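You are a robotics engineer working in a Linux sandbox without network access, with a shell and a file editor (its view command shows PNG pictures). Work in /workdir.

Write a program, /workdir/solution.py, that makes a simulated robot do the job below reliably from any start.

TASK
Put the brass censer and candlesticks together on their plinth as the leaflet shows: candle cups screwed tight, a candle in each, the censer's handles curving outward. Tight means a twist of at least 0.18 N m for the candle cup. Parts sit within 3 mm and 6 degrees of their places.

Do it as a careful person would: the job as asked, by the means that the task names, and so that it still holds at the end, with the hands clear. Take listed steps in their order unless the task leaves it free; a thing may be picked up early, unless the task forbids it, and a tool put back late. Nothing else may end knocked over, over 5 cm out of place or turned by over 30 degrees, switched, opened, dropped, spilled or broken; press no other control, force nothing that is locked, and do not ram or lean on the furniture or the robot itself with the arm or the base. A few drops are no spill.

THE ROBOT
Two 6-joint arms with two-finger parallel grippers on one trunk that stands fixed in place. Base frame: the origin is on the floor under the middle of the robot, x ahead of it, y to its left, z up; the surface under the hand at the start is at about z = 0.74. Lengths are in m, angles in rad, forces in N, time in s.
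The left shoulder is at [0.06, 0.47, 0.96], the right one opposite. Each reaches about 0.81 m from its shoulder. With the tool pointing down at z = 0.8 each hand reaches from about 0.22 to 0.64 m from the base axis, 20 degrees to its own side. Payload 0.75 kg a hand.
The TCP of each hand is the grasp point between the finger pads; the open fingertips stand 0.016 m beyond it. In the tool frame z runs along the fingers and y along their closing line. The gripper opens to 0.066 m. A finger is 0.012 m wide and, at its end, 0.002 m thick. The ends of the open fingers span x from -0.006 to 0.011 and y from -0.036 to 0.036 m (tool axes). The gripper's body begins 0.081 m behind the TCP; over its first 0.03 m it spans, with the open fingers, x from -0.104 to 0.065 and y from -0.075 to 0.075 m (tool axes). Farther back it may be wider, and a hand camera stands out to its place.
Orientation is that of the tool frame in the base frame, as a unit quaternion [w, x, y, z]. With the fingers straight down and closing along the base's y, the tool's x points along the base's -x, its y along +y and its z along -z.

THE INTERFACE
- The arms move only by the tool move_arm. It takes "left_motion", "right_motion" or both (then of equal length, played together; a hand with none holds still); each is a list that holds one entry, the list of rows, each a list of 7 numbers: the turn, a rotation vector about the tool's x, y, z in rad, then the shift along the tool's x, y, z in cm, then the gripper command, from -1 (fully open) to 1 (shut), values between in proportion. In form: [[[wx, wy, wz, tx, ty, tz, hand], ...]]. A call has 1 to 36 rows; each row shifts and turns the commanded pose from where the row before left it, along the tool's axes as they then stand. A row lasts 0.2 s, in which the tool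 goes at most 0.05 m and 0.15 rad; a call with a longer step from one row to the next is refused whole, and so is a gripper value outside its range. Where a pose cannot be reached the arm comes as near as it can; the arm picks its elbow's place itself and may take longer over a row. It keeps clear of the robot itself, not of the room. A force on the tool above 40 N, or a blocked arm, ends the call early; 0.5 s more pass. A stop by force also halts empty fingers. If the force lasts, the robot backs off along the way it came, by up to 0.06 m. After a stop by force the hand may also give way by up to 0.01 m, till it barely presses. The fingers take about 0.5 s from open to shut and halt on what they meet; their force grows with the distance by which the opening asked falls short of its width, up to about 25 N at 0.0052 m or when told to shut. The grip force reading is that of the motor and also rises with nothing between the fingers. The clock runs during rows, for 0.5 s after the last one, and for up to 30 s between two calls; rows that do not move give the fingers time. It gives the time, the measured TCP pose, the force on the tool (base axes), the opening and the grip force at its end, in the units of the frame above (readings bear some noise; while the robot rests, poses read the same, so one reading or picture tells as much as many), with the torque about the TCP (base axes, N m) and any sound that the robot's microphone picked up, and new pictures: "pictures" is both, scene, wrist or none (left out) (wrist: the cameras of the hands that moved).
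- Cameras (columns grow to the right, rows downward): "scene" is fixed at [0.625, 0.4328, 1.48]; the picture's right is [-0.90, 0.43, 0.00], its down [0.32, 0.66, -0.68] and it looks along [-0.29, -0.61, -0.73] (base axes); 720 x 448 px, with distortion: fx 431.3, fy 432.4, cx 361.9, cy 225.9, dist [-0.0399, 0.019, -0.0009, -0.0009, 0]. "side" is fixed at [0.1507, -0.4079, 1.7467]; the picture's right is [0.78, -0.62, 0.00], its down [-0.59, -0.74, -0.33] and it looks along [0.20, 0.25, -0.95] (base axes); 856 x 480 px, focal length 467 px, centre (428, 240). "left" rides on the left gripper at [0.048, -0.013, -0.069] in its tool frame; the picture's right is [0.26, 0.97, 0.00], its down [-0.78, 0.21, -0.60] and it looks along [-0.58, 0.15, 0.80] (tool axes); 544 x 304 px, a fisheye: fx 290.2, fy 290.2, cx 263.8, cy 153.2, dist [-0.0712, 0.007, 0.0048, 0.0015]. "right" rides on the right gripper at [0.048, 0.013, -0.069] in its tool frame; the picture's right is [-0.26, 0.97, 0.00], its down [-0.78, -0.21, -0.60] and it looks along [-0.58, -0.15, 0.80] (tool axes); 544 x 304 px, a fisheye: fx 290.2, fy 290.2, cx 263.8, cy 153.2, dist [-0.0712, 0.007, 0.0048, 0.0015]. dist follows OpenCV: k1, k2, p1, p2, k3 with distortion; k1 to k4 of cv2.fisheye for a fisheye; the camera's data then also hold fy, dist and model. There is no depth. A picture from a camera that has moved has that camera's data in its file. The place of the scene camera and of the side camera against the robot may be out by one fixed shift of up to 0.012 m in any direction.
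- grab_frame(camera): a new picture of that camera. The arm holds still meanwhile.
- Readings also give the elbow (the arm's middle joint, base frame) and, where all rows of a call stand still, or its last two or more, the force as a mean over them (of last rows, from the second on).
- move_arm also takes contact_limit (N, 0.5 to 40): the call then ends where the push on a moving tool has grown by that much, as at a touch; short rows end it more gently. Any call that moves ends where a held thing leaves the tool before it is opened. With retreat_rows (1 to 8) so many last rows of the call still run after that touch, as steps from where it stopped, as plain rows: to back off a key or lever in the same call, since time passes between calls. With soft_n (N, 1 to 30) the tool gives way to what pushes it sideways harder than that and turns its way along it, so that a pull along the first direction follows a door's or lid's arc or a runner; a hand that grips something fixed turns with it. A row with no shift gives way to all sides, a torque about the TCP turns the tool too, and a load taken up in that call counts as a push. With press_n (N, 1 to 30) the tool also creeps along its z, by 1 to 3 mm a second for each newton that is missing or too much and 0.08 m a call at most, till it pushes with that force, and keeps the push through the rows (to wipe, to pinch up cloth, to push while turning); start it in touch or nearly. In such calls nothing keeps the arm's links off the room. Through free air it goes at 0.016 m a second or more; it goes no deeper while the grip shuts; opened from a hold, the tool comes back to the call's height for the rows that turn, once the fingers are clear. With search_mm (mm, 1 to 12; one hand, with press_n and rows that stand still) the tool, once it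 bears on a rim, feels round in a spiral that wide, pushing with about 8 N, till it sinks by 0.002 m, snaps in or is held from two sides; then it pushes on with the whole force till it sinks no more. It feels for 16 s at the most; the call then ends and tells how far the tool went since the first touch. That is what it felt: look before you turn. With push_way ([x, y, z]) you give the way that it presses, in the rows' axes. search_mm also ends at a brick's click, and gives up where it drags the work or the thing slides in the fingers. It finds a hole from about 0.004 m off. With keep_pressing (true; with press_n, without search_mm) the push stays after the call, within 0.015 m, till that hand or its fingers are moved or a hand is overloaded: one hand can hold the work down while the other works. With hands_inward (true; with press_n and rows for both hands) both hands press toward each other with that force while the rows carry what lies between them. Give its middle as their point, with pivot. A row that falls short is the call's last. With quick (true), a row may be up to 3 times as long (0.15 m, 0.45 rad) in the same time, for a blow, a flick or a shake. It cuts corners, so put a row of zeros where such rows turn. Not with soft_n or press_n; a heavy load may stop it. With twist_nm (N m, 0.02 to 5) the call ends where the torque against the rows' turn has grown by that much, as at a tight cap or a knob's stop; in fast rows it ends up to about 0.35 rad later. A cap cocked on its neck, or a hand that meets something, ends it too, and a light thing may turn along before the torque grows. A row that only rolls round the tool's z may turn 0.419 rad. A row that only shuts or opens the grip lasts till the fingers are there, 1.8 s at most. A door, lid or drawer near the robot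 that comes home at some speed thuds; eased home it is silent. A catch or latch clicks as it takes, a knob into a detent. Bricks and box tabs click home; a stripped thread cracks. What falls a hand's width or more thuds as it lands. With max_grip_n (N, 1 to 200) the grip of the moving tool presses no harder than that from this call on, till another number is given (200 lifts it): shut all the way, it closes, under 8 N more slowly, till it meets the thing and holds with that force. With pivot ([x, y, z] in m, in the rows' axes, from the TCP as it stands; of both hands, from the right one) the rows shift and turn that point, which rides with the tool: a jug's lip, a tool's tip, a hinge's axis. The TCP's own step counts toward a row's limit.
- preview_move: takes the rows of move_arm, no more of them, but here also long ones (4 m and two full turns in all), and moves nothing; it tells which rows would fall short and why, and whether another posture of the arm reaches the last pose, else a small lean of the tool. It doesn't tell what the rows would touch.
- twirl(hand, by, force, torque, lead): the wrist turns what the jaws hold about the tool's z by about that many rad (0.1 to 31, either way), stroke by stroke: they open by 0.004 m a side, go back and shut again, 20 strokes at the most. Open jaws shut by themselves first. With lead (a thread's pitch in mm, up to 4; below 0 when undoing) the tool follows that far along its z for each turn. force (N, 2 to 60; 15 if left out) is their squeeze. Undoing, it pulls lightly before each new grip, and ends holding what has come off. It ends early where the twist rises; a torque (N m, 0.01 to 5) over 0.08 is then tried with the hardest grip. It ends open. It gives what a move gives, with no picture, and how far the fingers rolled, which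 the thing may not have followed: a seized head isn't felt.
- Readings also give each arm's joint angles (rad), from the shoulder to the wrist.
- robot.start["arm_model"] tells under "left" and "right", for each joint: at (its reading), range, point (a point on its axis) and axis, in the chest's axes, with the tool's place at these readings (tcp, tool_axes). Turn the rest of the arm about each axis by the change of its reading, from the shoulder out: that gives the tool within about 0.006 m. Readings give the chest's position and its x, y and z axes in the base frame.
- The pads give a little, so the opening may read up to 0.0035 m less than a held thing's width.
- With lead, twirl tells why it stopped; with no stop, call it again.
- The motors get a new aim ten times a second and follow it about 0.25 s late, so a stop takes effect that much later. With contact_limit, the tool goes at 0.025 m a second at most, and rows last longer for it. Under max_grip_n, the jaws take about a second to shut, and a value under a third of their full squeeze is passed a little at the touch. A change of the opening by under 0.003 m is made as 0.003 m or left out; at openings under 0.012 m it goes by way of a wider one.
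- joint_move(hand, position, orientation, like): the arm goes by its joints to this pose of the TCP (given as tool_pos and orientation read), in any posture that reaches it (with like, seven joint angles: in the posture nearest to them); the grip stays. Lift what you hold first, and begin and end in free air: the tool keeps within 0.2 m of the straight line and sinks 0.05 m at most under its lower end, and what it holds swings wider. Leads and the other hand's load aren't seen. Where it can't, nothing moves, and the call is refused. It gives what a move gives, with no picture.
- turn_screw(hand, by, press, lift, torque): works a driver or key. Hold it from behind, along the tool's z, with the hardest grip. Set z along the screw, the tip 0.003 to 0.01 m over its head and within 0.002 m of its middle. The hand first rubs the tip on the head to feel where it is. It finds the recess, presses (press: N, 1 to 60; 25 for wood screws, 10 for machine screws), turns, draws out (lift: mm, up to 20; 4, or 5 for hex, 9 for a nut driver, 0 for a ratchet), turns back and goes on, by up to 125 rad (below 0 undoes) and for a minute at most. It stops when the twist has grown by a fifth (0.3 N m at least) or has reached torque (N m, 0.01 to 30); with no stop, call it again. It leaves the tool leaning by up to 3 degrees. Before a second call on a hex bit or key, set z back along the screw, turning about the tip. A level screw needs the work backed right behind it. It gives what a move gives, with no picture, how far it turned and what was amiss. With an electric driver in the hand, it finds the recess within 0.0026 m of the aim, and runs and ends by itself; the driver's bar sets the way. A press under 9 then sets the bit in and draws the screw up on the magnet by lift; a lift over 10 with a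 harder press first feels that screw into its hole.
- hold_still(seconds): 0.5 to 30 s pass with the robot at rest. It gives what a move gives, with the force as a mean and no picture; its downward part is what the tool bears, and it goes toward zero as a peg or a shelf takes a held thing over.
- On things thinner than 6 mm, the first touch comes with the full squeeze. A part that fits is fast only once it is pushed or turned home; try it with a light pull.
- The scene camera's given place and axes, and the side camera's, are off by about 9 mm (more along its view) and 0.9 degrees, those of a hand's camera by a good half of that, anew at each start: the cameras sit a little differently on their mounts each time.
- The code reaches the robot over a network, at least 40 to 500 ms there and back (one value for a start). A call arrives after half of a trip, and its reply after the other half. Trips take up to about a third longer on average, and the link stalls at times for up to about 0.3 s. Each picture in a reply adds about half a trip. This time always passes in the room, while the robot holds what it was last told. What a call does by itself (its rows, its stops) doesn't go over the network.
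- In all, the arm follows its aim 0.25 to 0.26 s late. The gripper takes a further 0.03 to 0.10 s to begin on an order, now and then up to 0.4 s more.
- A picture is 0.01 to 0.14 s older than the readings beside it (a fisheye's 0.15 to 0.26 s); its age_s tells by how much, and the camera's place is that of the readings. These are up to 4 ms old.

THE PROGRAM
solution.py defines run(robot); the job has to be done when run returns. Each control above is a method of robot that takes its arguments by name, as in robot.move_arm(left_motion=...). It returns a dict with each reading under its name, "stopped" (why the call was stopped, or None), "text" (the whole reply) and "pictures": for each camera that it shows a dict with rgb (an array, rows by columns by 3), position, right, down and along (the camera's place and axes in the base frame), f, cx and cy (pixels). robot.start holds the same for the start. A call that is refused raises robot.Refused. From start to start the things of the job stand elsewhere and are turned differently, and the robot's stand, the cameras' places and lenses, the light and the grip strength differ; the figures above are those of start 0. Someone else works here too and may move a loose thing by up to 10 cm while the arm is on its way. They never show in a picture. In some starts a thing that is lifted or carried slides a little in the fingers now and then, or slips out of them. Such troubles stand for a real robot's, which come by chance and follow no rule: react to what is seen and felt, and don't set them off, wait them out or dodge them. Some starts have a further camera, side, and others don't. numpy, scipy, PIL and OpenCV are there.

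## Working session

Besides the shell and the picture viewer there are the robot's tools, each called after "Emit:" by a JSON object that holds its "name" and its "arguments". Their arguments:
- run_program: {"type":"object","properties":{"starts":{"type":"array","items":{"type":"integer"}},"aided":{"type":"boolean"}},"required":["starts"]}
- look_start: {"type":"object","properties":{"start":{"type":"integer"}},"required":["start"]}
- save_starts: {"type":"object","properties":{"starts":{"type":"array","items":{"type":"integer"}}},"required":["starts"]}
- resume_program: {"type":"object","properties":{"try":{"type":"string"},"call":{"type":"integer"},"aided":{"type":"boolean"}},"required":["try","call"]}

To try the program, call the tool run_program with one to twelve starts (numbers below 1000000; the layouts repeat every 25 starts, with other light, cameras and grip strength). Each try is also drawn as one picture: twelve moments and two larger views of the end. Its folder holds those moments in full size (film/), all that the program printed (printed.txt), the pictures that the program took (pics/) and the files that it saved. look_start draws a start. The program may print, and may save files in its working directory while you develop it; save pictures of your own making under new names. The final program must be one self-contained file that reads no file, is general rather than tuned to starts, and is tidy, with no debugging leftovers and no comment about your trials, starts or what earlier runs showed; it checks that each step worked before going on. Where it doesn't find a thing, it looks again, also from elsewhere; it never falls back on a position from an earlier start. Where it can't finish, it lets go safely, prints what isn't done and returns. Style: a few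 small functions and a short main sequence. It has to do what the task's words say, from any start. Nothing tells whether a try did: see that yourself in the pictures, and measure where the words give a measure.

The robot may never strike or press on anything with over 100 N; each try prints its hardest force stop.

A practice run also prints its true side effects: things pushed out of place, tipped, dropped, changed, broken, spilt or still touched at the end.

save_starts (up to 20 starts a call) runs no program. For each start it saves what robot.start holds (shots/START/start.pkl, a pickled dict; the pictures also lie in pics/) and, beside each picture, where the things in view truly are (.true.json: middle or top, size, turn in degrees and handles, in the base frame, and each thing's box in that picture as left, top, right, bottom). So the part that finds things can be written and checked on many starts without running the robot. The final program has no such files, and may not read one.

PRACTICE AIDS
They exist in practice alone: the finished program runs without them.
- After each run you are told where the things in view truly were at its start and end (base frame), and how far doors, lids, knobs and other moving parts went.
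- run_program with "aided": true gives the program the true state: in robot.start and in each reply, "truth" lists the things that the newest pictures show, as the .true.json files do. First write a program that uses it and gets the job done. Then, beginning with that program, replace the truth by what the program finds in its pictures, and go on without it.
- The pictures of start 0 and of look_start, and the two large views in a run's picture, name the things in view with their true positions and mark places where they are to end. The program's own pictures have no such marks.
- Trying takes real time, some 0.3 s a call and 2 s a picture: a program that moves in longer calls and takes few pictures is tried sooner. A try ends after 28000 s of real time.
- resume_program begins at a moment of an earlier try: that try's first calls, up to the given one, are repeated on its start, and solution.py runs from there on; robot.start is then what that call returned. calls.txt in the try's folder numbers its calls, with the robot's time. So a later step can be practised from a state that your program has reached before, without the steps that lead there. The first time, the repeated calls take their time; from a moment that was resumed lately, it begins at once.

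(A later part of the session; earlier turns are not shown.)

```bash
cd /workdir; cat src/f_world.py src/e_fit.py src/j_search.py
```

```text
# ---------------------------------------------------------------- what is known of the things' places

def carried(arm_to_point, axes=np.eye(3)):
    """How a point moves and turns with a nudge, given in those axes, of the thing that carries it."""
    return np.vstack([lever(arm_to_point), np.eye(6)[3:]]) @ block_diag(axes, axes)


class Body:
    """A thing with its pose on its parent: another thing, a hand or, with none, the table."""

    def __init__(self, kind):
        self.kind, self.parent, self.local = kind, None, np.eye(4)
        self.seen = None        # in the newest picture: True, False, or None if it was out of sight
        self.sightings, self.misses = 0, 0
        self.origin = None      # its parent and pose before it was last picked up

    @property
    def pose(self):
        return self.local if self.parent is None else self.parent.pose @ self.local

    @property
    def place(self):
        return self.pose[:3, 3]

    @property
    def root(self):
        return self.parent.root if isinstance(self.parent, Body) else self

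    def rests_on(self, other):
        return self.parent is other or isinstance(self.parent, Body) and self.parent.rests_on(other)

    def motion(self, point):
        return carried(point - self.place, np.eye(3) if self.parent is None else self.parent.pose[:3, :3])

    def correct(self, step):
        self.local = nudged(self.local, step)

    @property
    def dots(self):
        return apply(self.pose, self.kind.shape.dots)

    def hides(self, eye, points):
        inward = inverse(self.pose)
        return self.kind.shape.hides(apply(inward, eye), apply(inward, points))


class World:
    """A Kalman filter over the poses of all things and the errors of both arms."""

    def __init__(self):
        self.cov, self.slots, self.bodies = np.zeros((0, 0)), {}, []
        self.back = 0.5         # the farthest x of any thing
        self.pegs = []          # points on the pegs that hold parts on the trays
        self.balks = []         # poses in which a hand failed to take a part
        self.lost = {}          # for each kind, where one was when it went missing

    def reset(self, node, spread):
        """Forgets what was known of a thing or an arm, but for this spread."""
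        if node not in self.slots:
            self.slots[node] = slice(len(self.cov), len(self.cov) + len(spread))
            self.cov = block_diag(self.cov, spread)
        self.fade(self.slots[node], 0, spread)

    def fade(self, slot, kept, spread):
        self.cov[slot] *= kept
        self.cov[:, slot] *= kept
        self.cov[slot, slot] += spread

    def loosen(self, body, spread):
        self.fade(self.slots[body], 1, spread)

    def put(self, body, parent, pose, spread):
        """Notes that a body is now on that parent."""
        body.parent, body.local = parent, pose if parent is None else inverse(parent.pose) @ pose
        self.reset(body, spread)
        if body not in self.bodies:
            self.bodies.append(body)
        return body

    def forget(self, body):
        if body.sightings > 1:
            self.lost[body.kind] = body.place
        self.bodies = [b for b in self.bodies if b is not body and not b.rests_on(body)]

    def of_kind(self, kind):
        return [body for body in self.bodies if body.kind is kind]

    def in_sight(self, body):
        """Whether the newest picture showed the body or, unless it showed it missing, something joined to it."""
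        return body.seen or body.misses < 2 and any(b.seen for b in self.bodies if b.root is body.root)

    def motion(self, node, point):
        """How a point that rides on the node moves with each of the unknowns."""
        rows = np.zeros((6, len(self.cov)))
        while node is not None:
            rows[:, self.slots[node]] = node.motion(point)
            node = node.parent
        return rows

    def expect(self, arm, view, body):
        """How a body's pose before the camera moves with the unknowns, its spread, and what may hide the body."""
        view.pose = arm.camera
        link = self.motion(body, body.place) - self.motion(arm, body.place)
        ray = body.place - view.eye
        noise = spread_of(0.1 + 0.7 * length(ray), 0.02 / body.kind.shape.size)
        noise[:3, :3] += np.outer(ray, ray) * 0.004 ** 2
        others = [arm.pads() if body.parent is arm else arm.fingers()] + [b for b in self.bodies if b is not body]
        return link, link @ self.cov @ link.T + noise, others

    def allow(self, arm, view, body, shift):
        """Loosens a body by the spread shift if the view shows that it has moved."""
        _, tight, others = self.expect(arm, view, body)
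        wide = tight + body.motion(body.place) @ shift @ body.motion(body.place).T
        found = fit(view, body.kind, body.pose, wide, others)
        if found and found.good and found.evidence(wide) - found.evidence(tight) > 15:
            unmoved = fit(view, body.kind, body.pose, tight, others)
            dbg('MOVED' if not unmoved or found.met > unmoved.met + 0.09 else 'stays', body.kind.name, gap(found.pose, body.pose) * U, round(found.evidence(wide) - found.evidence(tight)), round(found.met * 100), unmoved and round(unmoved.met * 100))
            if not unmoved or found.met > unmoved.met + 0.09:
                self.loosen(body, shift)

    def measure(self, arm, view, body):
        """Fits one body to the view and learns from it."""
        link, spread, others = self.expect(arm, view, body)
        found = fit(view, body.kind, body.pose, spread, others)
        body.found = found  # dbg
        body.seen = found and found.good
        body.misses = 0 if body.seen else body.misses + (found is not None)
        if body.seen:
            gain = self.cov @ link.T @ np.linalg.inv(np.eye(6) + found.info @ spread)
            step = gain @ found.told
            self.cov = self.cov - gain @ found.info @ link @ self.cov
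            self.cov = (self.cov + self.cov.T) / 2
            for node, slot in self.slots.items():
                node.correct(step[slot])
            view.pose = arm.camera
            body.sightings += 1
        return body.seen

    def study(self, arm, view):
        """Fits all bodies to the view: first what is in the hand, then the large and the well known."""
        def order(body):
            size = body.kind.shape.size / length(body.place - view.eye)
            doubt = np.sqrt(np.trace(self.cov[self.slots[body], self.slots[body]][:3, :3]))
            return body.parent is not arm, -size / (doubt + 3 * MM)

        for body in sorted(self.bodies, key=order):
            body.seen = None
            if length(body.place - view.eye) < 0.4 + body.kind.shape.size / 2:
                self.measure(arm, view, body)


# ---------------------------------------------------------------- fitting a shape to a picture

def spread_of(shift, turn):
    """A pose's covariance from its deviations in mm and degrees, one for all three axes or one each."""
    return np.diag(np.r_[np.full(3, MM) * shift, np.full(3, DEG) * turn] ** 2)


def lever(points):
    """How points, given from a centre, move with a nudge about that centre."""
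    turning = np.swapaxes(np.cross(np.eye(3), points[..., None, :]), -1, -2)
    return np.concatenate([np.broadcast_to(np.eye(3), turning.shape), turning], -1)


def hidden(eye, points, things):
    """Which points the things hide from the eye."""
    result = np.zeros(len(points), bool)
    for thing in things:
        if not result.all():
            result[~result] = thing.hides(eye, points[~result])
    return result


class Trace:
    """The edges that a thing should show in a view, and how their pixels move when it is nudged."""

    def __init__(self, view, kind, pose, others, most=240):
        self.view, self.kind, shape = view, kind, kind.shape
        eye = apply(inverse(pose), view.eye)
        point, tangent, outward, contour, crease = shape.outline(eye)
        keep = np.flatnonzero((contour | crease) & view.shows(apply(pose, point)))
        stride = 1 + len(keep) // (2 * most)
        keep = keep[::stride]
        keep = keep[~shape.hides(eye, point[keep])]
        keep = keep[~hidden(view.eye, apply(pose, point[keep]), others)]
        beyond = point[keep] + 1.5 * MM * unit(outward[keep])
        beyond += 0.1 * unit(beyond - eye)
        alike = [other for other in others if other.kind and other.kind.matter == kind.matter]
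        self.rim = contour[keep] & ~shape.hides(eye, beyond) & ~hidden(view.eye, apply(pose, beyond), alike)
        self.weight = np.where(contour[keep], 1, 0.5)
        points = apply(pose, point[keep])
        self.pixels = view.project(points)
        slopes = np.stack([view.project(points + 1e-5 * axis) - self.pixels for axis in np.eye(3)], -1) / 1e-5
        along, out = (np.einsum('nij,nj->ni', slopes, v[keep] @ pose[:3, :3].T) for v in (tangent, outward))
        self.normals = unit(along)[:, ::-1] * [1, -1]
        self.normals *= np.where((self.normals * out).sum(1) < 0, -1, 1)[:, None]
        self.motion = slopes @ lever(points - pose[:3, 3])
        self.across = np.einsum('ni,nij->nj', self.normals, self.motion)
        self.extent = (length(along) * shape.pitch * stride)[self.rim].sum()

    def border(self, pixels, normals, margin):
        """How much the thing's material lies inside the pixels and not outside."""
        inside, outside = (self.view.sample(self.view.matter[self.kind.matter], pixels + side * margin * normals)
                           for side in (-1, 1))
        return inside * (1 - outside)

    def rate(self, nudges, margin):
        """How well the rim lies on the picture after each nudge."""
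        some = np.flatnonzero(self.rim)[::1 + self.rim.sum() // 70]
        pixels = self.pixels[some] + np.einsum('nij,kj->kni', self.motion[some], nudges)
        contrast = self.view.contrast(pixels, self.normals[some])
        return (self.border(pixels, self.normals[some], margin) + 0.5 * contrast / (contrast + 10)).mean(1)

    def doubt(self, spread):
        """How far the edges may be off, in pixels."""
        return np.sqrt(((self.across @ spread) * self.across).sum(1).mean())

    def seek(self, spread, count=700):
        """The best of many nudges within the spread, drawn ever closer round the best so far."""
        values, vectors = np.linalg.eigh(spread)
        root, best, scale = vectors * np.sqrt(np.maximum(values, 0)), np.zeros(6), 1.3
        draws, doubt = np.random.default_rng(0), self.doubt(spread)
        while scale * doubt > 1:
            tries = np.vstack([best, best + scale * draws.normal(size=(count, 6))])
            margin = np.clip(0.5 * scale * doubt, 2, max(2, self.extent / 40))
            best = tries[np.argmax(self.rate(tries @ root.T, margin) - 0.004 * (tries ** 2).sum(1))]
            scale /= 2.2
        return root @ best

    def settle(self, spread, offset, blurs):
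        """Draws the edges onto the picture's; offset is how far the pose is already from the expected one.

        Gives the further nudge, what the picture tells about it (matrix and vector) and the share of the
        edges that were met. A seventh unknown takes up a rim that shows a little too wide or too narrow.
        """
        found, strength = self.view.steps(self.pixels, self.normals, max(3, round(2.5 * blurs[0])))
        pixels = self.pixels[:, None] + found[..., None] * self.normals[:, None]
        border = self.border(pixels, self.normals[:, None], 2)
        strength = strength * np.where(self.rim[:, None], 0.25 + 0.75 * border, 0.6)
        design, nudge = np.c_[self.across, self.rim], np.zeros(7)
        for blur in blurs:
            pull = strength * np.exp(-0.5 * ((found - (design @ nudge)[:, None]) / blur) ** 2)
            met = pull.sum(1) / (pull.sum(1) + 0.1)
            weighted = design.T * met * self.weight / max(1, len(met) / 80) / (0.5 * blur) ** 2
            matrix = weighted @ design + np.diag([0] * 6 + [1 / 0.4 ** 2])
            vector = weighted @ ((pull * found).sum(1) / (pull.sum(1) + 1e-9))
            link = matrix[:6, 6] / matrix[6, 6]
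            info, told = matrix[:6, :6] - np.outer(link, matrix[6, :6]), vector[:6] - link * vector[6]
            told = told + info @ offset
            nudge[:6] = spread @ np.linalg.solve(np.eye(6) + info @ spread, told) - offset
            nudge[6] = (vector[6] - matrix[6, :6] @ nudge[:6]) / matrix[6, 6]
        return nudge[:6], info, told, np.average(met, weights=self.weight * (1 + self.rim))


@dataclass
class Fit:
    pose: np.ndarray
    info: np.ndarray
    told: np.ndarray
    met: float          # the share of the edges that were met
    border: float       # the share of the rim at which the material ends
    extent: float       # the rim's length in pixels
    score: float

    @property
    def good(self):
        return bool(self.met > 0.55 and self.border > 0.2)

    def evidence(self, spread):
        """The picture's log-likelihood if the expected pose has this spread."""
        mixed = np.eye(6) + self.info @ spread
        return (self.told @ spread @ np.linalg.solve(mixed, self.told) - np.linalg.slogdet(mixed)[1]) / 2


def refine(view, kind, expected, spread, others, pose):
    """Settles a thing's edges from a pose on; None where too little of it shows."""
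    for blurs in ((2.5, 2.5, 2, 2, 1.5, 1.5), (1.5, 1.2, 1.2, 1, 1, 1)):
        trace = Trace(view, kind, pose, others)
        if trace.rim.sum() < 10:
            return None
        nudge, info, told, met = trace.settle(spread, gap(pose, expected), blurs)
        pose = nudged(pose, nudge)
    border = trace.border((trace.pixels + trace.motion @ nudge)[None], trace.normals, 2.5)[0, trace.rim].mean()
    off = gap(pose, expected)
    return Fit(pose, info, told, met, border, trace.extent,
               met + 0.3 * border - 0.002 * off @ np.linalg.solve(spread, off))


def fit(view, kind, expected, spread, others):
    """Fits a thing near its expected pose; None where too little of it would show."""
    trace = Trace(view, kind, expected, others)
    if trace.rim.sum() < 10 or trace.extent < max(40, 10 * trace.doubt(spread)):
        return None
    starts = [expected] + ([nudged(expected, trace.seek(spread))] if trace.doubt(spread) > 1.5 else [])
    fits = [found for start in starts if (found := refine(view, kind, expected, spread, others, start))]
    return max(fits, key=lambda found: found.score, default=None)


# ---------------------------------------------------------------- searching

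@dataclass
class Ground:
    """A part of the table with the kinds that stand there and the places (x, y, bearing) to look at it from."""
    side: str
    kinds: tuple
    area: tuple
    lookouts: tuple


MIDDLE = Ground('right', (PLINTH,), ((0.17, 0.72), (-0.45, 0)),
                ((0.36, -0.2, 0), (0.44, -0.2, 80), (0.48, -0.22, -10), (0.42, -0.25, -80)))
DARK_TRAY = Ground('right', CENSER_PARTS, ((0.17, 0.72), (-0.78, -0.35)),
                   ((0.40, -0.53, -90), (0.42, -0.56, 90), (0.45, -0.56, 0), (0.32, -0.56, 170)))
RED_TRAY = Ground('left', CANDLESTICK_PARTS, ((0.17, 0.72), (-0.12, 0.36)),
                  ((0.40, -0.06, -70), (0.37, 0.1, 0), (0.44, 0.1, -90), (0.51, 0.11, -10), (0.43, 0.13, 70)))
GROUNDS = (MIDDLE, DARK_TRAY, RED_TRAY)


def ground_round(place):
    """The ground within a hand's length of a place."""
    x, y = place[:2]
    side, ahead = ('left', -40) if y > -0.06 else ('right', 30 if y > -0.4 else 0)
    return Ground(side, (), ((x - 0.14, x + 0.14), (y - 0.14, y + 0.14)),
                  [(x, y, ahead + turn) for turn in (0, 70, -70)])


def park(arm):
    y = 0.3 if arm.side == 'left' else -0.42
    if length(arm.place - [0.313, y, TABLE + 0.23]) > 0.045:
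        look_at(arm, 0.40, y, 0)


def tune(arm):
    """Learns where an arm's camera sits, and leaves the arm parked."""
    pictures = []
    for bearing in (50, -50, 0):
        look_at(arm, 0.40, 0.2 if arm.side == 'left' else -0.35, bearing * DEG)
        pictures.append(arm.picture())
    arm.mount, share = fit_mount(arm.mount, arm.width, pictures)
    dbg('tuned', arm.side, arm.bias * 1000, share)
    arm.tuned = True
    park(arm)


def inspect_rack(arm, rack):
    """Looks along a rack from close by to note what stands in it."""
    kind = RACKED[rack.kind]
    for turn in sorted((90, -90, 60, -120), key=lambda turn: -np.cos(heading(rack.pose) + turn * DEG))[:3]:
        if missing(arm.world, [kind]):
            look_at(arm, *rack.place[:2], heading(rack.pose) + turn * DEG, 0.15)
            view = arm.look(rack)
            for hole in RACK_HOLES if rack.seen else ():
                recognise(arm, view, kind, rack, hole, 0.6 if kind is HANDLE else 0.4)
    if rack.misses > 1:
        arm.world.forget(rack)


def doubtful_places(world, views, kinds, area):
    """Where one of the kinds has been seen only once, or where brass shows that may be a missing one."""
    places = [body.place for body in world.bodies if body.kind in kinds and body.sightings < 2]
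    for view, kind in product(views, missing(world, kinds)):
        for place in patches(view, kind, world.bodies, area) if kind.matter == 'brass' else ():
            if all(length((place - other)[:2]) > 0.04 for other in places):
                places.append(place)
    return places[:8]


def search(arm, ground, kinds):
    """Looks over a ground, from ever new places and from close by, until all of the kinds have been seen twice."""
    world, draws, views = arm.world, np.random.default_rng(len(arm.world.slots)), []

    def look_for_them(least, *lookout):
        if missing(world, kinds) or any(body.sightings < 2 for body in world.bodies if body.kind in kinds):
            look_at(arm, *lookout)
            views.append(arm.look())
            discover(arm, views[-1], kinds, ground.area, least)

    for scatter, least in enumerate((0.58, 0.52, 0.47)):
        views.clear()
        for x, y, bearing in ground.lookouts + draws.normal(size=(len(ground.lookouts), 3)) * scatter * [0.02, 0.03, 25]:
            look_for_them(least, x, y, bearing * DEG)
        for rack in [body for body in world.bodies if body.kind in RACKED and body.kind in kinds]:
            inspect_rack(arm, rack)
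        for place, turn in product(doubtful_places(world, views, kinds, ground.area), (-35, 35)):
            look_for_them(least, *place[:2], bearing_of(arm, place) + turn * DEG, 0.15)


def free_holes(world, kind):
    """The racks, and the poses of the holes in them, that could take a part of this kind."""
    standing = [part for part in world.of_kind(kind) if lean(part.pose) < 30 * DEG]
    return [(rack, rack.pose @ hole) for rack in world.bodies if RACKED.get(rack.kind) is kind for hole in RACK_HOLES
            if all(length(part.place - (rack.pose @ hole)[:3, 3]) > 0.01 for part in standing)]


def examine(arm, kind, place):
    """Looks at a place from four sides, and notes the missing part if it is there in whatever attitude."""
    world, views = arm.world, []
    for turn in (-80, -25, 30, 85):
        look_at(arm, *place[:2], bearing_of(arm, place) + turn * DEG, 0.07 + 0.6 * kind.shape.size)
        views.append(arm.look())
    holes = [pose for _, hole in free_holes(world, kind) for pose in turned(hole, np.pi)]
    rate, pose = likeliest(views, kind, world.bodies, place, holes)
    dbg('examined', kind.name, place[:2] * 1000, 'merit %d' % (100 * rate), pose[:3, 3] * 1000, 'lean %.0f' % (lean(pose) / DEG))
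    if rate > 0.47:
        part = world.put(Body(kind), None, levelled(kind, pose), spread_of(1.5, 1.5))
        if not world.measure(arm, views[-1], part):
            world.forget(part)


def hunt(arm, ground, kind):
    """Looks over a ground for a part that has been dropped or moved, and examines whatever may be it."""
    world, examined = arm.world, []
    for x, y, bearing in ground.lookouts:
        look_at(arm, x, y, bearing * DEG)
        places = patches(arm.look(), kind, world.bodies, ground.area)
        for place in sorted(places, key=lambda place: length(place[:2] - np.mean(ground.area, 1))):
            if missing(world, [kind]) and sum(length(place - other) < 0.02 for other in examined) < 2:
                examine(arm, kind, place)
                examined.append(place)
        if not missing(world, [kind]):
            return


def bare_places(arm):
    """Places between the arms round which the pictures show only flat table or tray, and known things."""
    world, cell = arm.world, 0.004
    grid = np.stack(np.meshgrid(np.arange(0.15, 0.56, cell), np.arange(-0.2, 0.2, cell), [TABLE + 0.002]), -1)[:, :, 0]
    points, shown, rough = grid.reshape(-1, 3), False, False
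    for x, y, bearing in ((0.33, 0.0, -90), (0.36, -0.02, -20), (0.30, 0.0, -150)):
        look_at(arm, x, y, bearing * DEG)
        view = arm.look()
        slope = length(np.concatenate([cv2.blur(s, (3, 3)) for s in view.slopes], -1)) / (view.colour.sum(-1) + 60)
        odd = np.uint8((slope > 0.022) | (cv2.blur(view.matter['wood'] + view.matter['cloth'], (7, 7)) < 0.5))
        for body in world.bodies:
            cv2.fillConvexPoly(odd, hull := cv2.convexHull(np.int32(view.project(body.dots))), 0)
            cv2.polylines(odd, [hull], True, 0, 13)
        clear = view.shows(points) & ~arm.fingers(4 * MM).hides(view.eye, points) & (length(points - view.eye) < 0.45)
        odd = view.sample(cv2.dilate(odd, np.ones((3, 3))), view.project(grid)).ravel() > 0
        shown, rough = shown | clear, rough | clear & odd
    room = cv2.distanceTransform(np.pad(np.uint8(shown & ~rough).reshape(grid.shape[:2]), 1), cv2.DIST_L2, 5)
    np.savez('bare.npz', shown=shown.reshape(grid.shape[:2]), rough=rough.reshape(grid.shape[:2]), room=room)  # dbg
    return grid[(room[1:-1, 1:-1] * cell > 0.042) & (grid[..., 0] > Room(world).dots[:, 0].min() - 0.01)]
```

```bash
cd /workdir; cat src/g_arm.py src/h_travel.py
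```

```text
# ---------------------------------------------------------------- the arms

JOINTS = [0, 1, 3, 4, 5, 6]
WIDEST = 0.066
PAD = np.array([2.5, 0, 8]) * MM    # where the fingers hold best, in the hand's frame
FINGER_HULLS = [ConvexHull(np.array(corners) * MM).equations for corners in (
    [(9, 0, 16), (-1, 0, 16), (-23, 0, -45), (16, 0, -45), (14, 21, -19), (-14, 21, -19)],
    [(14, 19, -17), (16, 31, -21), (17, 36, -32), (21, 33, -55), (-21, 36, -30), (-26, 0, -55), (16, 0, -55),
     (-26, 55, -60)])]


class Trouble(Exception):
    """A step did not work out."""


def within_hull(eye, points, planes, margin):
    """Which lines from the eye to the points pass through a convex hull."""
    start, end = (p @ planes[:, :3].T + planes[:, 3] - margin for p in (eye, points))
    crossing = start / np.where(start == end, 1e-12, start - end)
    enter, leave = np.where(start > 0, crossing, 0).max(1), np.where(end > 0, crossing, 1).min(1)
    return (enter < leave) & ~((start > 0) & (end > 0)).any(1)


@dataclass
class Fingers:
    pose: np.ndarray
    width: float
    margin: float
    kind = None

    def hides(self, eye, points):
        inward, result = inverse(self.pose), np.zeros(len(points), bool)
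        for side in (-1, 1):
            start, ends = (apply(inward, p) * [1, side, 1] - [0, self.width / 2, 0] for p in (eye, points))
            for planes in FINGER_HULLS:
                result |= within_hull(start, ends, planes, self.margin)
        return result


class Linkage:
    """An arm's geometry, with the errors by which its hand lies elsewhere than it is read.

    The errors: joint offsets, sag, play, the hand's mount, the shoulder's mount, and a rest that holds
    only near the present posture.
    """
    parent = None
    REST = spread_of(1.0, 0.25)
    SPREAD = block_diag(np.diag(np.r_[[0.03] * 6, 0.05, 0.05, 0.3, 0.3, [0.003] * 6] ** 2),
                        spread_of(1.5, 0.5), spread_of(3, 0.3), REST)

    def __init__(self, start, side):
        model = start['arm_model'][side]
        chest = frame(start['chest position'], np.array(start['chest axes']).T)
        self.zero = np.array(model['at'])[JOINTS]
        self.axes = unit(np.array(model['axis'])[JOINTS] @ chest[:3, :3].T)
        self.points = apply(chest, np.array(model['point'])[JOINTS])
        self.tool = chest @ frame(model['tcp'], Rotation.from_matrix(np.array(model['tool_axes']).T).as_matrix())
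        self.low, self.high = (np.array(model['range'])[JOINTS] + [0.08, -0.08]).T
        self.low[2], self.low[4] = 0.48, 0.3        # short of the stretched elbow and the straight wrist
        self.shoulder = self.points[1]
        self.errors = np.zeros(len(self.SPREAD))
        self.joints, self.slack, self.misread = self.zero, np.zeros(6), np.eye(4)

    def chain(self, joints):
        """The tool's pose by the plain geometry, and the joints' axes and places."""
        pose, axes, points = np.eye(4), [], []
        for axis, point, angle in zip(self.axes, self.points, joints - self.zero):
            axes.append(pose[:3, :3] @ axis)
            points.append(apply(pose, point))
            turn = frame(turn=axis * angle)
            turn[:3, 3] = point - turn[:3, :3] @ point
            pose = pose @ turn
        return pose @ self.tool, np.array(axes), np.array(points)

    def burdens(self, joints):
        """Numbers in proportion to the torque that the arm's weight puts on each joint."""
        pose, axes, points = self.chain(joints)
        masses = np.array([[0.8, 0.4, 1]] * 2 + [[0, 0.4, 1]] + [[0, 0, 1]] * 3)
        places = np.array([points[2], points[4], apply(pose, -0.1 * UP)])
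        return (axes * np.cross(UP, masses @ places - masses.sum(1)[:, None] * points)).sum(1)

    def bending(self, joints):
        """How the true joint angles depend on the first errors."""
        return np.c_[np.eye(6), np.diag(self.burdens(joints))[:, 1:5], np.diag(self.slack)]

    def hand_at(self, joints):
        """The hand's true pose at these joint readings, and how it moves with each joint."""
        bend, mount, base, rest = np.split(self.errors, [16, 22, 28])
        pose, axes, points = self.chain(joints + self.bending(joints) @ bend)
        slopes = np.vstack([np.cross(axes, pose[:3, 3] - points).T, axes.T])
        stand = frame(self.shoulder + base[:3], base[3:]) @ frame(-self.shoulder)
        return nudged(stand @ pose @ self.misread @ frame(mount[:3], mount[3:]), rest), slopes

    def correct(self, step):
        self.errors = self.errors + step
        self.pose, slopes = self.hand_at(self.joints)
        self.effects = np.c_[slopes @ self.bending(self.joints), carried(np.zeros(3), self.pose[:3, :3]),
                             carried(self.pose[:3, 3] - self.shoulder), np.eye(6)]

    def motion(self, point):
        return carried(point - self.pose[:3, 3]) @ self.effects

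    def arm_angles(self, wrist):
        """The bearing, the upper arm's droop and the elbow's bend that bring the wrist to a place."""
        upper, fore = length(np.diff(self.points[[1, 2, 4]], axis=0))
        x, y, z = wrist - self.shoulder
        reach = np.clip(length([x, y, z]), 0.1, 0.99 * (upper + fore))
        near, far = np.arccos((reach ** 2 + np.array([1, -1]) * (upper ** 2 - fore ** 2)) / (2 * reach) / [upper, fore])
        return np.array([self.axes[0, 2] * np.arctan2(y, x), -np.arctan2(z, np.hypot(x, y)) - near, near + far])

    def posture_for(self, goal):
        """The joints for a pose by the plain geometry, regardless of their limits."""
        wrist = apply(goal @ inverse(self.tool), self.points[4])
        joints = np.r_[self.zero[:3] + self.arm_angles(wrist) - self.arm_angles(self.points[4]), 0, 0, 0]
        pose, axes, _ = self.chain(joints)
        forearm = np.array([axes[3], axes[4], np.cross(axes[3], axes[4])])
        turn = forearm @ goal[:3, :3] @ pose[:3, :3].T @ forearm.T
        pitch = np.arccos(np.clip(turn[0, 0], -1, 1))
        return np.r_[joints[:3], np.arctan2(turn[1, 0], -turn[2, 0]), pitch, np.arctan2(*turn[0, 1:])]

    def solve(self, goal, joints=None, stiff=0.3):
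        """The joints that bring the hand nearest to a pose, and by how much they miss it.

        stiff is the length by which a turn's error counts against a shift's.
        """
        joints = np.clip(self.posture_for(goal) if joints is None else joints, self.low, self.high)
        weights, tried = np.repeat([1, stiff], 3), []
        for _ in range(25):
            pose, slopes = self.hand_at(joints)
            miss, slopes = gap(goal, pose) * weights, slopes * weights[:, None]
            tried.append((joints, length(miss)))
            step = slopes.T @ miss
            for _ in range(2):
                slopes = slopes * ~((joints <= self.low) & (step < 0) | (joints >= self.high) & (step > 0))
                step = np.linalg.solve(slopes.T @ slopes + 1e-5 * np.eye(6), slopes.T @ miss)
            joints = np.clip(joints + step / max(1, abs(step).max() / 0.4), self.low, self.high)
            if abs(step).max() < 1e-4:
                break
        return min(tried, key=lambda pair: pair[1])


class Arm(Linkage):
    """Moves an arm by its joints, taking up the band in which each of them sticks."""

    def __init__(self, robot, world, side):
        super().__init__(robot.start, side)
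        self.robot, self.world, self.side = robot, world, side
        world.reset(self, self.SPREAD)
        self.note(robot.start)
        picture = robot.start['pictures'][side]
        axes = Rotation.from_matrix(np.array([picture[k] for k in ('right', 'down', 'along')]).T).as_matrix()
        self.mount = inverse(self.read) @ frame(picture['position'], axes)
        self.bias, self.opening, self.tuned = np.zeros(6), WIDEST, False
        self.lose_aim()

    @property
    def camera(self):
        return self.pose @ self.mount

    @property
    def place(self):
        return self.pose[:3, 3]

    @property
    def load(self):
        return next((body for body in self.world.bodies if body.parent is self), None)

    def holds(self, kind):
        return -min(5, kind.width / 2) < self.width / MM - kind.width < 3.5

    def fingers(self, margin=1.2 * MM):
        return Fingers(self.pose, self.width, margin)

    def pads(self):
        """The fingers as they hide what they hold, whose edges show right up to them."""
        return Fingers(self.pose, max(self.width, self.load.kind.width * MM) + 1.2 * MM, 0)

    def play(self, spread):
        """The spread of the load's pose in the hand, from that of its slide and swivel between the pads."""
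        swing = carried(self.load.local[:3, 3] - PAD)
        return swing @ spread @ swing.T

    def note(self, reply):
        """Takes in the readings of a reply."""
        joints = np.array(reply[self.side + '_joint angles'])[JOINTS]
        kept, end = np.exp(-length(joints - self.joints) / 0.6), self.world.slots[self].stop
        self.world.fade(slice(end - 6, end), kept, (1 - kept ** 2) * self.REST)
        self.errors[-6:] *= kept
        w, *xyz = reply[self.side + '_orientation']
        self.read = frame(reply[self.side + '_tool_pos'], Rotation.from_quat([*xyz, w]).as_matrix())
        self.joints, self.misread = joints, inverse(self.chain(joints)[0]) @ self.read
        self.width, self.reply = reply[self.side + '_gripper_width'], reply
        self.correct(0)
        return reply

    def lose_aim(self):
        """After a stop the robot goes on from about where the hand is."""
        self.aim, self.command, self.slack, self.anchored = self.joints, self.read, np.zeros(6), False

    def anchor(self):
        """Sets the robot's commanded pose to the known aim."""
        command = self.chain(self.aim)[0]
        *xyz, w = Rotation.from_matrix(command[:3, :3]).as_quat()
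        try:
            self.note(self.robot.joint_move(hand=self.side, position=command[:3, 3].tolist(), orientation=[w, *xyz],
                                            like=np.insert(self.aim, 2, 0).tolist()))
        except self.robot.Refused as refusal:
            dbg('ANCHOR REFUSED', refusal)
            self.send([command])
        else:
            self.command, self.anchored = command, True
            self.feel_load()

    def feel_load(self):
        dropped = self.load
        if dropped and not self.holds(dropped.kind):
            dbg('DROP', dropped.kind.name, dropped.place * 1000)
            self.world.forget(dropped)
            raise Trouble(f'the {dropped.kind.name} has left the fingers')

    def send(self, commands, **options):
        """Plays commanded poses; tells whether they ran to their end without meeting the twist asked for."""
        rows = []
        for command in commands:
            whole = gap(command, self.command)
            count = int(max(length(whole[:3]) / 0.047, length(whole[3:]) / 0.14)) + 1
            for _ in range(count):
                shift, turn = whole.reshape(2, 3) / count @ self.command[:3, :3]
                rows.append([*turn, *100 * shift, 1 - 2 * self.opening / WIDEST])
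                self.command = nudged(self.command, whole / count)
        for first in range(0, len(rows), 36):
            motion = {self.side + '_motion': [np.array(rows[first:first + 36]).tolist()]}
            stopped = self.note(self.robot.move_arm(**motion, **options))['stopped']
            if stopped:
                self.lose_aim()
            self.feel_load()
            if stopped and 'torque' not in stopped:
                raise Trouble(f'the {self.side} arm was {stopped}')
            if stopped:
                return False
        return True

    def paced(self, path, speed):
        """Points along a path of joint angles, one for each row, easing in and out."""
        poses = [self.chain(joints)[0] for joints in path]
        steps = np.array([gap(b, a) for a, b in zip(poses, poses[1:])])
        rows = np.max([abs(np.diff(path, axis=0))[:, :3].max(1) / 0.07, length(steps[:, :3]) / 0.025,
                       length(steps[:, 3:]) / 0.09], 0) / speed
        rows = np.r_[0, np.cumsum(rows + 1e-9)]
        share = np.linspace(0, 1, int(rows[-1]) + 3)[1:]
        return np.array([np.interp(share ** 2 * (3 - 2 * share) * rows[-1], rows, angles) for angles in path.T]).T

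    def lag(self, joints, slack):
        """How far the joints trail their aims under weight and friction, going the ways of slack (-1, 0 or 1)."""
        burdens = self.burdens(joints)
        sag = [0, -5, -6, 0, -2, 0] - burdens * [0, 27, 0, 60, 20, 0]
        friction = [2.7, 8, 7, 3, 3.5, 3] + abs(burdens) * [0, 14, 0, 15, 15, 0]
        return (sag + slack * friction) / 1000 + self.bias

    def follow(self, path, speed=1.0, free=True, **options):
        """Goes along a path of joint angles; after a move in free air it learns from what is left over."""
        if not self.anchored:
            self.relax()
        aims, reached, start = [], self.joints, self.joints
        for joints in self.paced(np.array([self.joints, *path]), speed):
            moving = abs(joints - reached) > 0.0008
            slack = np.where(moving, np.sign(joints - reached), self.slack)
            if not aims and (slack != self.slack).any():
                aims.append(np.where(slack != self.slack, reached + self.lag(reached, slack), self.aim))
            self.slack, reached = slack, np.where(moving, joints, reached)
            self.aim = np.where(moving, joints + self.lag(joints, slack), self.aim)
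            aims.append(self.aim)
        ended = self.send([self.chain(aim)[0] for aim in aims + aims[-1:]], **options)
        if abs(reached - self.joints).max() > 0.06:
            dbg('ASTRAY', (reached - self.joints) * 1000) if ended else 0
            self.anchored = False
        if free and self.anchored:
            went = (self.joints - start) * self.slack > 0.008
            self.bias += 0.3 * np.clip(reached - self.joints, -0.01, 0.01) * went
        return ended

    def dip(self, depth):
        """Lowers the hand by the shoulder alone, since every other joint jerks it aside."""
        self.follow([self.joints + np.eye(6)[1] * depth / -self.hand_at(self.joints)[1][2, 1]], 0.2, free=False)

    def feel_round(self):
        """Presses the load down and seeks in a small spiral till it sinks."""
        motion = {self.side + '_motion': [[[0] * 6 + [1]] * 2]}
        self.note(self.robot.move_arm(**motion, press_n=4, search_mm=2.5, push_way=(-self.read[2, :3]).tolist()))
        dbg('SEARCH', self.load.kind.name, [v for k, v in self.reply.items() if 'first touch' in k])
        self.lose_aim()
        self.feel_load()

    def relax(self):
        """Stops pressing."""
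        self.slack = np.zeros(6)
        self.aim = self.joints + self.lag(self.joints, self.slack)
        self.send([self.chain(self.aim)[0]]) if self.anchored else self.anchor()

    def line_to(self, goal):
        """The joint path of a straight line."""
        whole, path = gap(goal, self.pose), [self.joints]
        for share in np.linspace(0, 1, 2 + int(length(whole[:3]) / 0.015 + length(whole[3:]) / 0.2))[1:]:
            path.append(self.solve(nudged(self.pose, share * whole), path[-1])[0])
        return path[1:]

    def glide(self, goal, speed=0.5, **options):
        self.follow(self.line_to(goal), speed, **options)

    def set_opening(self, opening):
        self.opening = np.clip(opening, 0, WIDEST)
        self.send([self.command] * 4)

    def picture(self):
        self.send([self.command], pictures='wrist')
        return self.reply['pictures'][self.side]

    def look(self, watched=None):
        """Takes a picture and learns from it; what is held may have slid, and what is watched may have been moved."""
        view = View(self.picture(), self.camera)
        if self.load:
            self.world.allow(self, view, self.load, self.play(spread_of((2.5, 0.2, 4), (0.3, 5, 0.3))))
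        if watched:
            self.world.allow(self, view, watched.root, spread_of((6, 6, 0.3), (0.1, 0.1, 5)))
        self.world.study(self, view)
        view.fingers = self.fingers()
        return view


def finger_edges(width):
    """Points on the fingertips' outline in the hand's frame, with the direction in which each finger ends."""
    near, far, inner, outer = np.array([(9.14, 0.14, 16), (-1.14, 0, 16), (-10.2, 2.4, -10), (14.7, 15.5, -15)]) * MM
    rows = []
    for start, end, shares, outward in ((near, far, np.linspace(0.2, 0.8, 8), (0, -1, 0)),
                                        (far, inner, np.linspace(0.1, 1, 16), (0, -1, 0)),
                                        (near, outer, np.linspace(0.1, 0.75, 16), (1, 0, 1))):
        points = start + shares[:, None] * (end - start) + [0, width / 2, 0]
        rows += [np.stack(np.broadcast_arrays(points, unit(end - start), outward), 1) * [1, side, 1]
                 for side in (-1, 1)]
    return np.moveaxis(np.concatenate(rows), 1, 0)


def fit_mount(mount, width, pictures):
    """The camera's true pose on the hand, by the dark fingertips in the brightest of several pictures."""
    view = View(dict(pictures[0], rgb=np.max([picture['rgb'] for picture in pictures], 0)), mount)
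    points, tangents, outward = finger_edges(width)
    pixels = view.project(points)
    normals = unit(view.project(points + 1e-4 * tangents) - pixels)[:, ::-1] * [1, -1]
    normals *= np.sign(((view.project(points + 1e-4 * outward) - pixels) * normals).sum(1))[:, None]

    def rate(shifts):
        moved = view.project(points[::3] - shifts[:, None])
        inside, outside = (view.sample(view.colour, moved + side * normals[::3]).sum(-1) for side in (-2, 2))
        return np.clip(np.log((outside + 10) / (inside + 10)), -0.5, 0.8).mean(1)

    grid = np.stack(np.meshgrid(*[np.arange(-15, 15.1, 1) * MM] * 3), -1).reshape(-1, 3)
    nudge, spread = np.r_[grid[rate(grid).argmax()], 0, 0, 0], spread_of(5, 0.35)
    for blur in (3, 2, 2, 1.5, 1, 1, 1):
        pixels = []
        for change in np.vstack([np.zeros(6), 1e-6 * np.eye(6)]):
            view.pose = nudged(mount, nudge + change)
            pixels.append(view.project(points))
        design = ((np.array(pixels[1:]) - pixels[0]) * normals).sum(-1) / 1e-6
        found, strength = view.steps(pixels[0], normals, 6)
        pull = strength * np.exp(-0.5 * (found / blur) ** 2)
        weighted = design / (pull.sum(1) + 0.1) * 4
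        nudge = nudge + np.linalg.solve(weighted * pull.sum(1) @ design.T + np.linalg.inv(spread),
                                        weighted @ (pull * found).sum(1) - np.linalg.solve(spread, nudge))
    return nudged(mount, nudge), (pull.sum(1) > 0.1).mean()


# ---------------------------------------------------------------- keeping clear

def downward(place, bearing, pitch=0.0):
    """A hand pose whose camera looks toward the bearing, with the fingers swung out that way by the pitch."""
    return frame(place, UP * bearing) @ frame(turn=(0, np.pi - pitch, 0))


def hand_boxes(opening):
    """Boxes that hold the camera, the gripper's body, the wrist and the fingers, as pairs of corners in the hand's frame."""
    fingers = np.array([[(-5, 0, 8), (11, 6, 16)], [(-8, 0, -2), (12, 11, 8)], [(-13, 0, -16), (15, 19, -2)],
                        [(-21, 0, -32), (17, 35, -16)], [(-27, 0, -81), (21, 42, -32)]]) * MM + [0, opening / 2, 0]
    rest = np.array([[(25, -35, -100), (68, 35, -55)], [(-45, -75, -160), (45, 75, -81)],
                     [(-104, -28, -160), (0, 28, -81)], [(-45, -45, -250), (45, 45, -160)]]) * MM
    return np.concatenate([rest, fingers, np.sort(fingers * [1, -1, 1], axis=1)])


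class Room:
    """What the hand has to keep clear of: the things, the table, the trunk, and the leaflet that leans back."""

    def __init__(self, world, skip=None):
        standing = [body for body in world.bodies if body is not skip and not isinstance(body.parent, Arm)]
        self.dots = np.concatenate([np.reshape(world.pegs, (-1, 3))] + [body.dots for body in standing])
        self.back = world.back = max(world.back, self.dots[:, 0].max(initial=0))

    def clearance(self, pose, boxes):
        """The least distance from these boxes of the hand to anything; only the fingers may come near the table."""
        near = apply(inverse(pose), self.dots[length(self.dots[:, :2] - apply(pose, -0.1 * UP)[:2]) < 0.2])[:, None]
        things = length(np.maximum(np.maximum(boxes[:, 0] - near, near - boxes[:, 1]), 0)).min(initial=1)
        picks = np.indices((2, 2, 2)).reshape(3, -1).T
        x, _, z = np.moveaxis(apply(pose, boxes[:, picks, range(3)]), -1, 0)
        leaflet = (self.back + 0.05 + 0.55 * (z - TABLE) - x).min()
        return min(things, leaflet, x.min() - 0.12, z.min() - TABLE + 10 * MM, z[:4].min() - TABLE - 10 * MM)


def travel(arm, joints):
    """Goes to a posture: straight up, across above all things, and straight down."""
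    room, goal, boxes = Room(arm.world), arm.hand_at(joints)[0], hand_boxes(arm.opening)
    if arm.load:
        dots = apply(arm.load.local, arm.load.kind.shape.dots)
        boxes = np.concatenate([boxes, [[dots.min(0), dots.max(0)]]])
    for height in max(arm.place[2], goal[2, 3]) + np.arange(0, 0.2, 0.015):
        first, last = (arm.solve(raised(pose, height - pose[2, 3]), seed, 0.1)[0]
                       for pose, seed in ((arm.pose, arm.joints), (goal, joints)))
        if min(room.clearance(arm.hand_at(q)[0], boxes) for q in np.linspace(first, last, 16)) > 0.022:
            break
    dbg('travel height %.3f' % height)
    for stop, speed in ((first, 0.7), (last, 1), (joints, 0.7)):
        if abs(stop - arm.joints).max() > 0.02 or stop is joints:
            arm.follow([stop], speed)
        if arm.anchored and stop is last:
            arm.anchor()


def look_at(arm, x, y, bearing, height=0.23, level=TABLE, slant=0.45):
    """Brings the open hand to a height over a place, or higher to keep clear, to look at it toward the bearing."""
    room, arm.opening = Room(arm.world), WIDEST
    for height in height + np.arange(0, 0.15, 0.015):
        between_fingers = [slant * (height + 0.07) - 0.048, arm.mount[1, 3] * min(height, 0.12) / 0.069, 0]
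        joints = arm.solve(downward((x, y, level + height), bearing) @ frame(between_fingers), stiff=0.1)[0]
        if room.clearance(arm.hand_at(joints)[0], hand_boxes(WIDEST)) > 0.022:
            break
    travel(arm, joints)


def bearing_of(arm, place):
    return np.arctan2(*(place - arm.shoulder)[1::-1])
```

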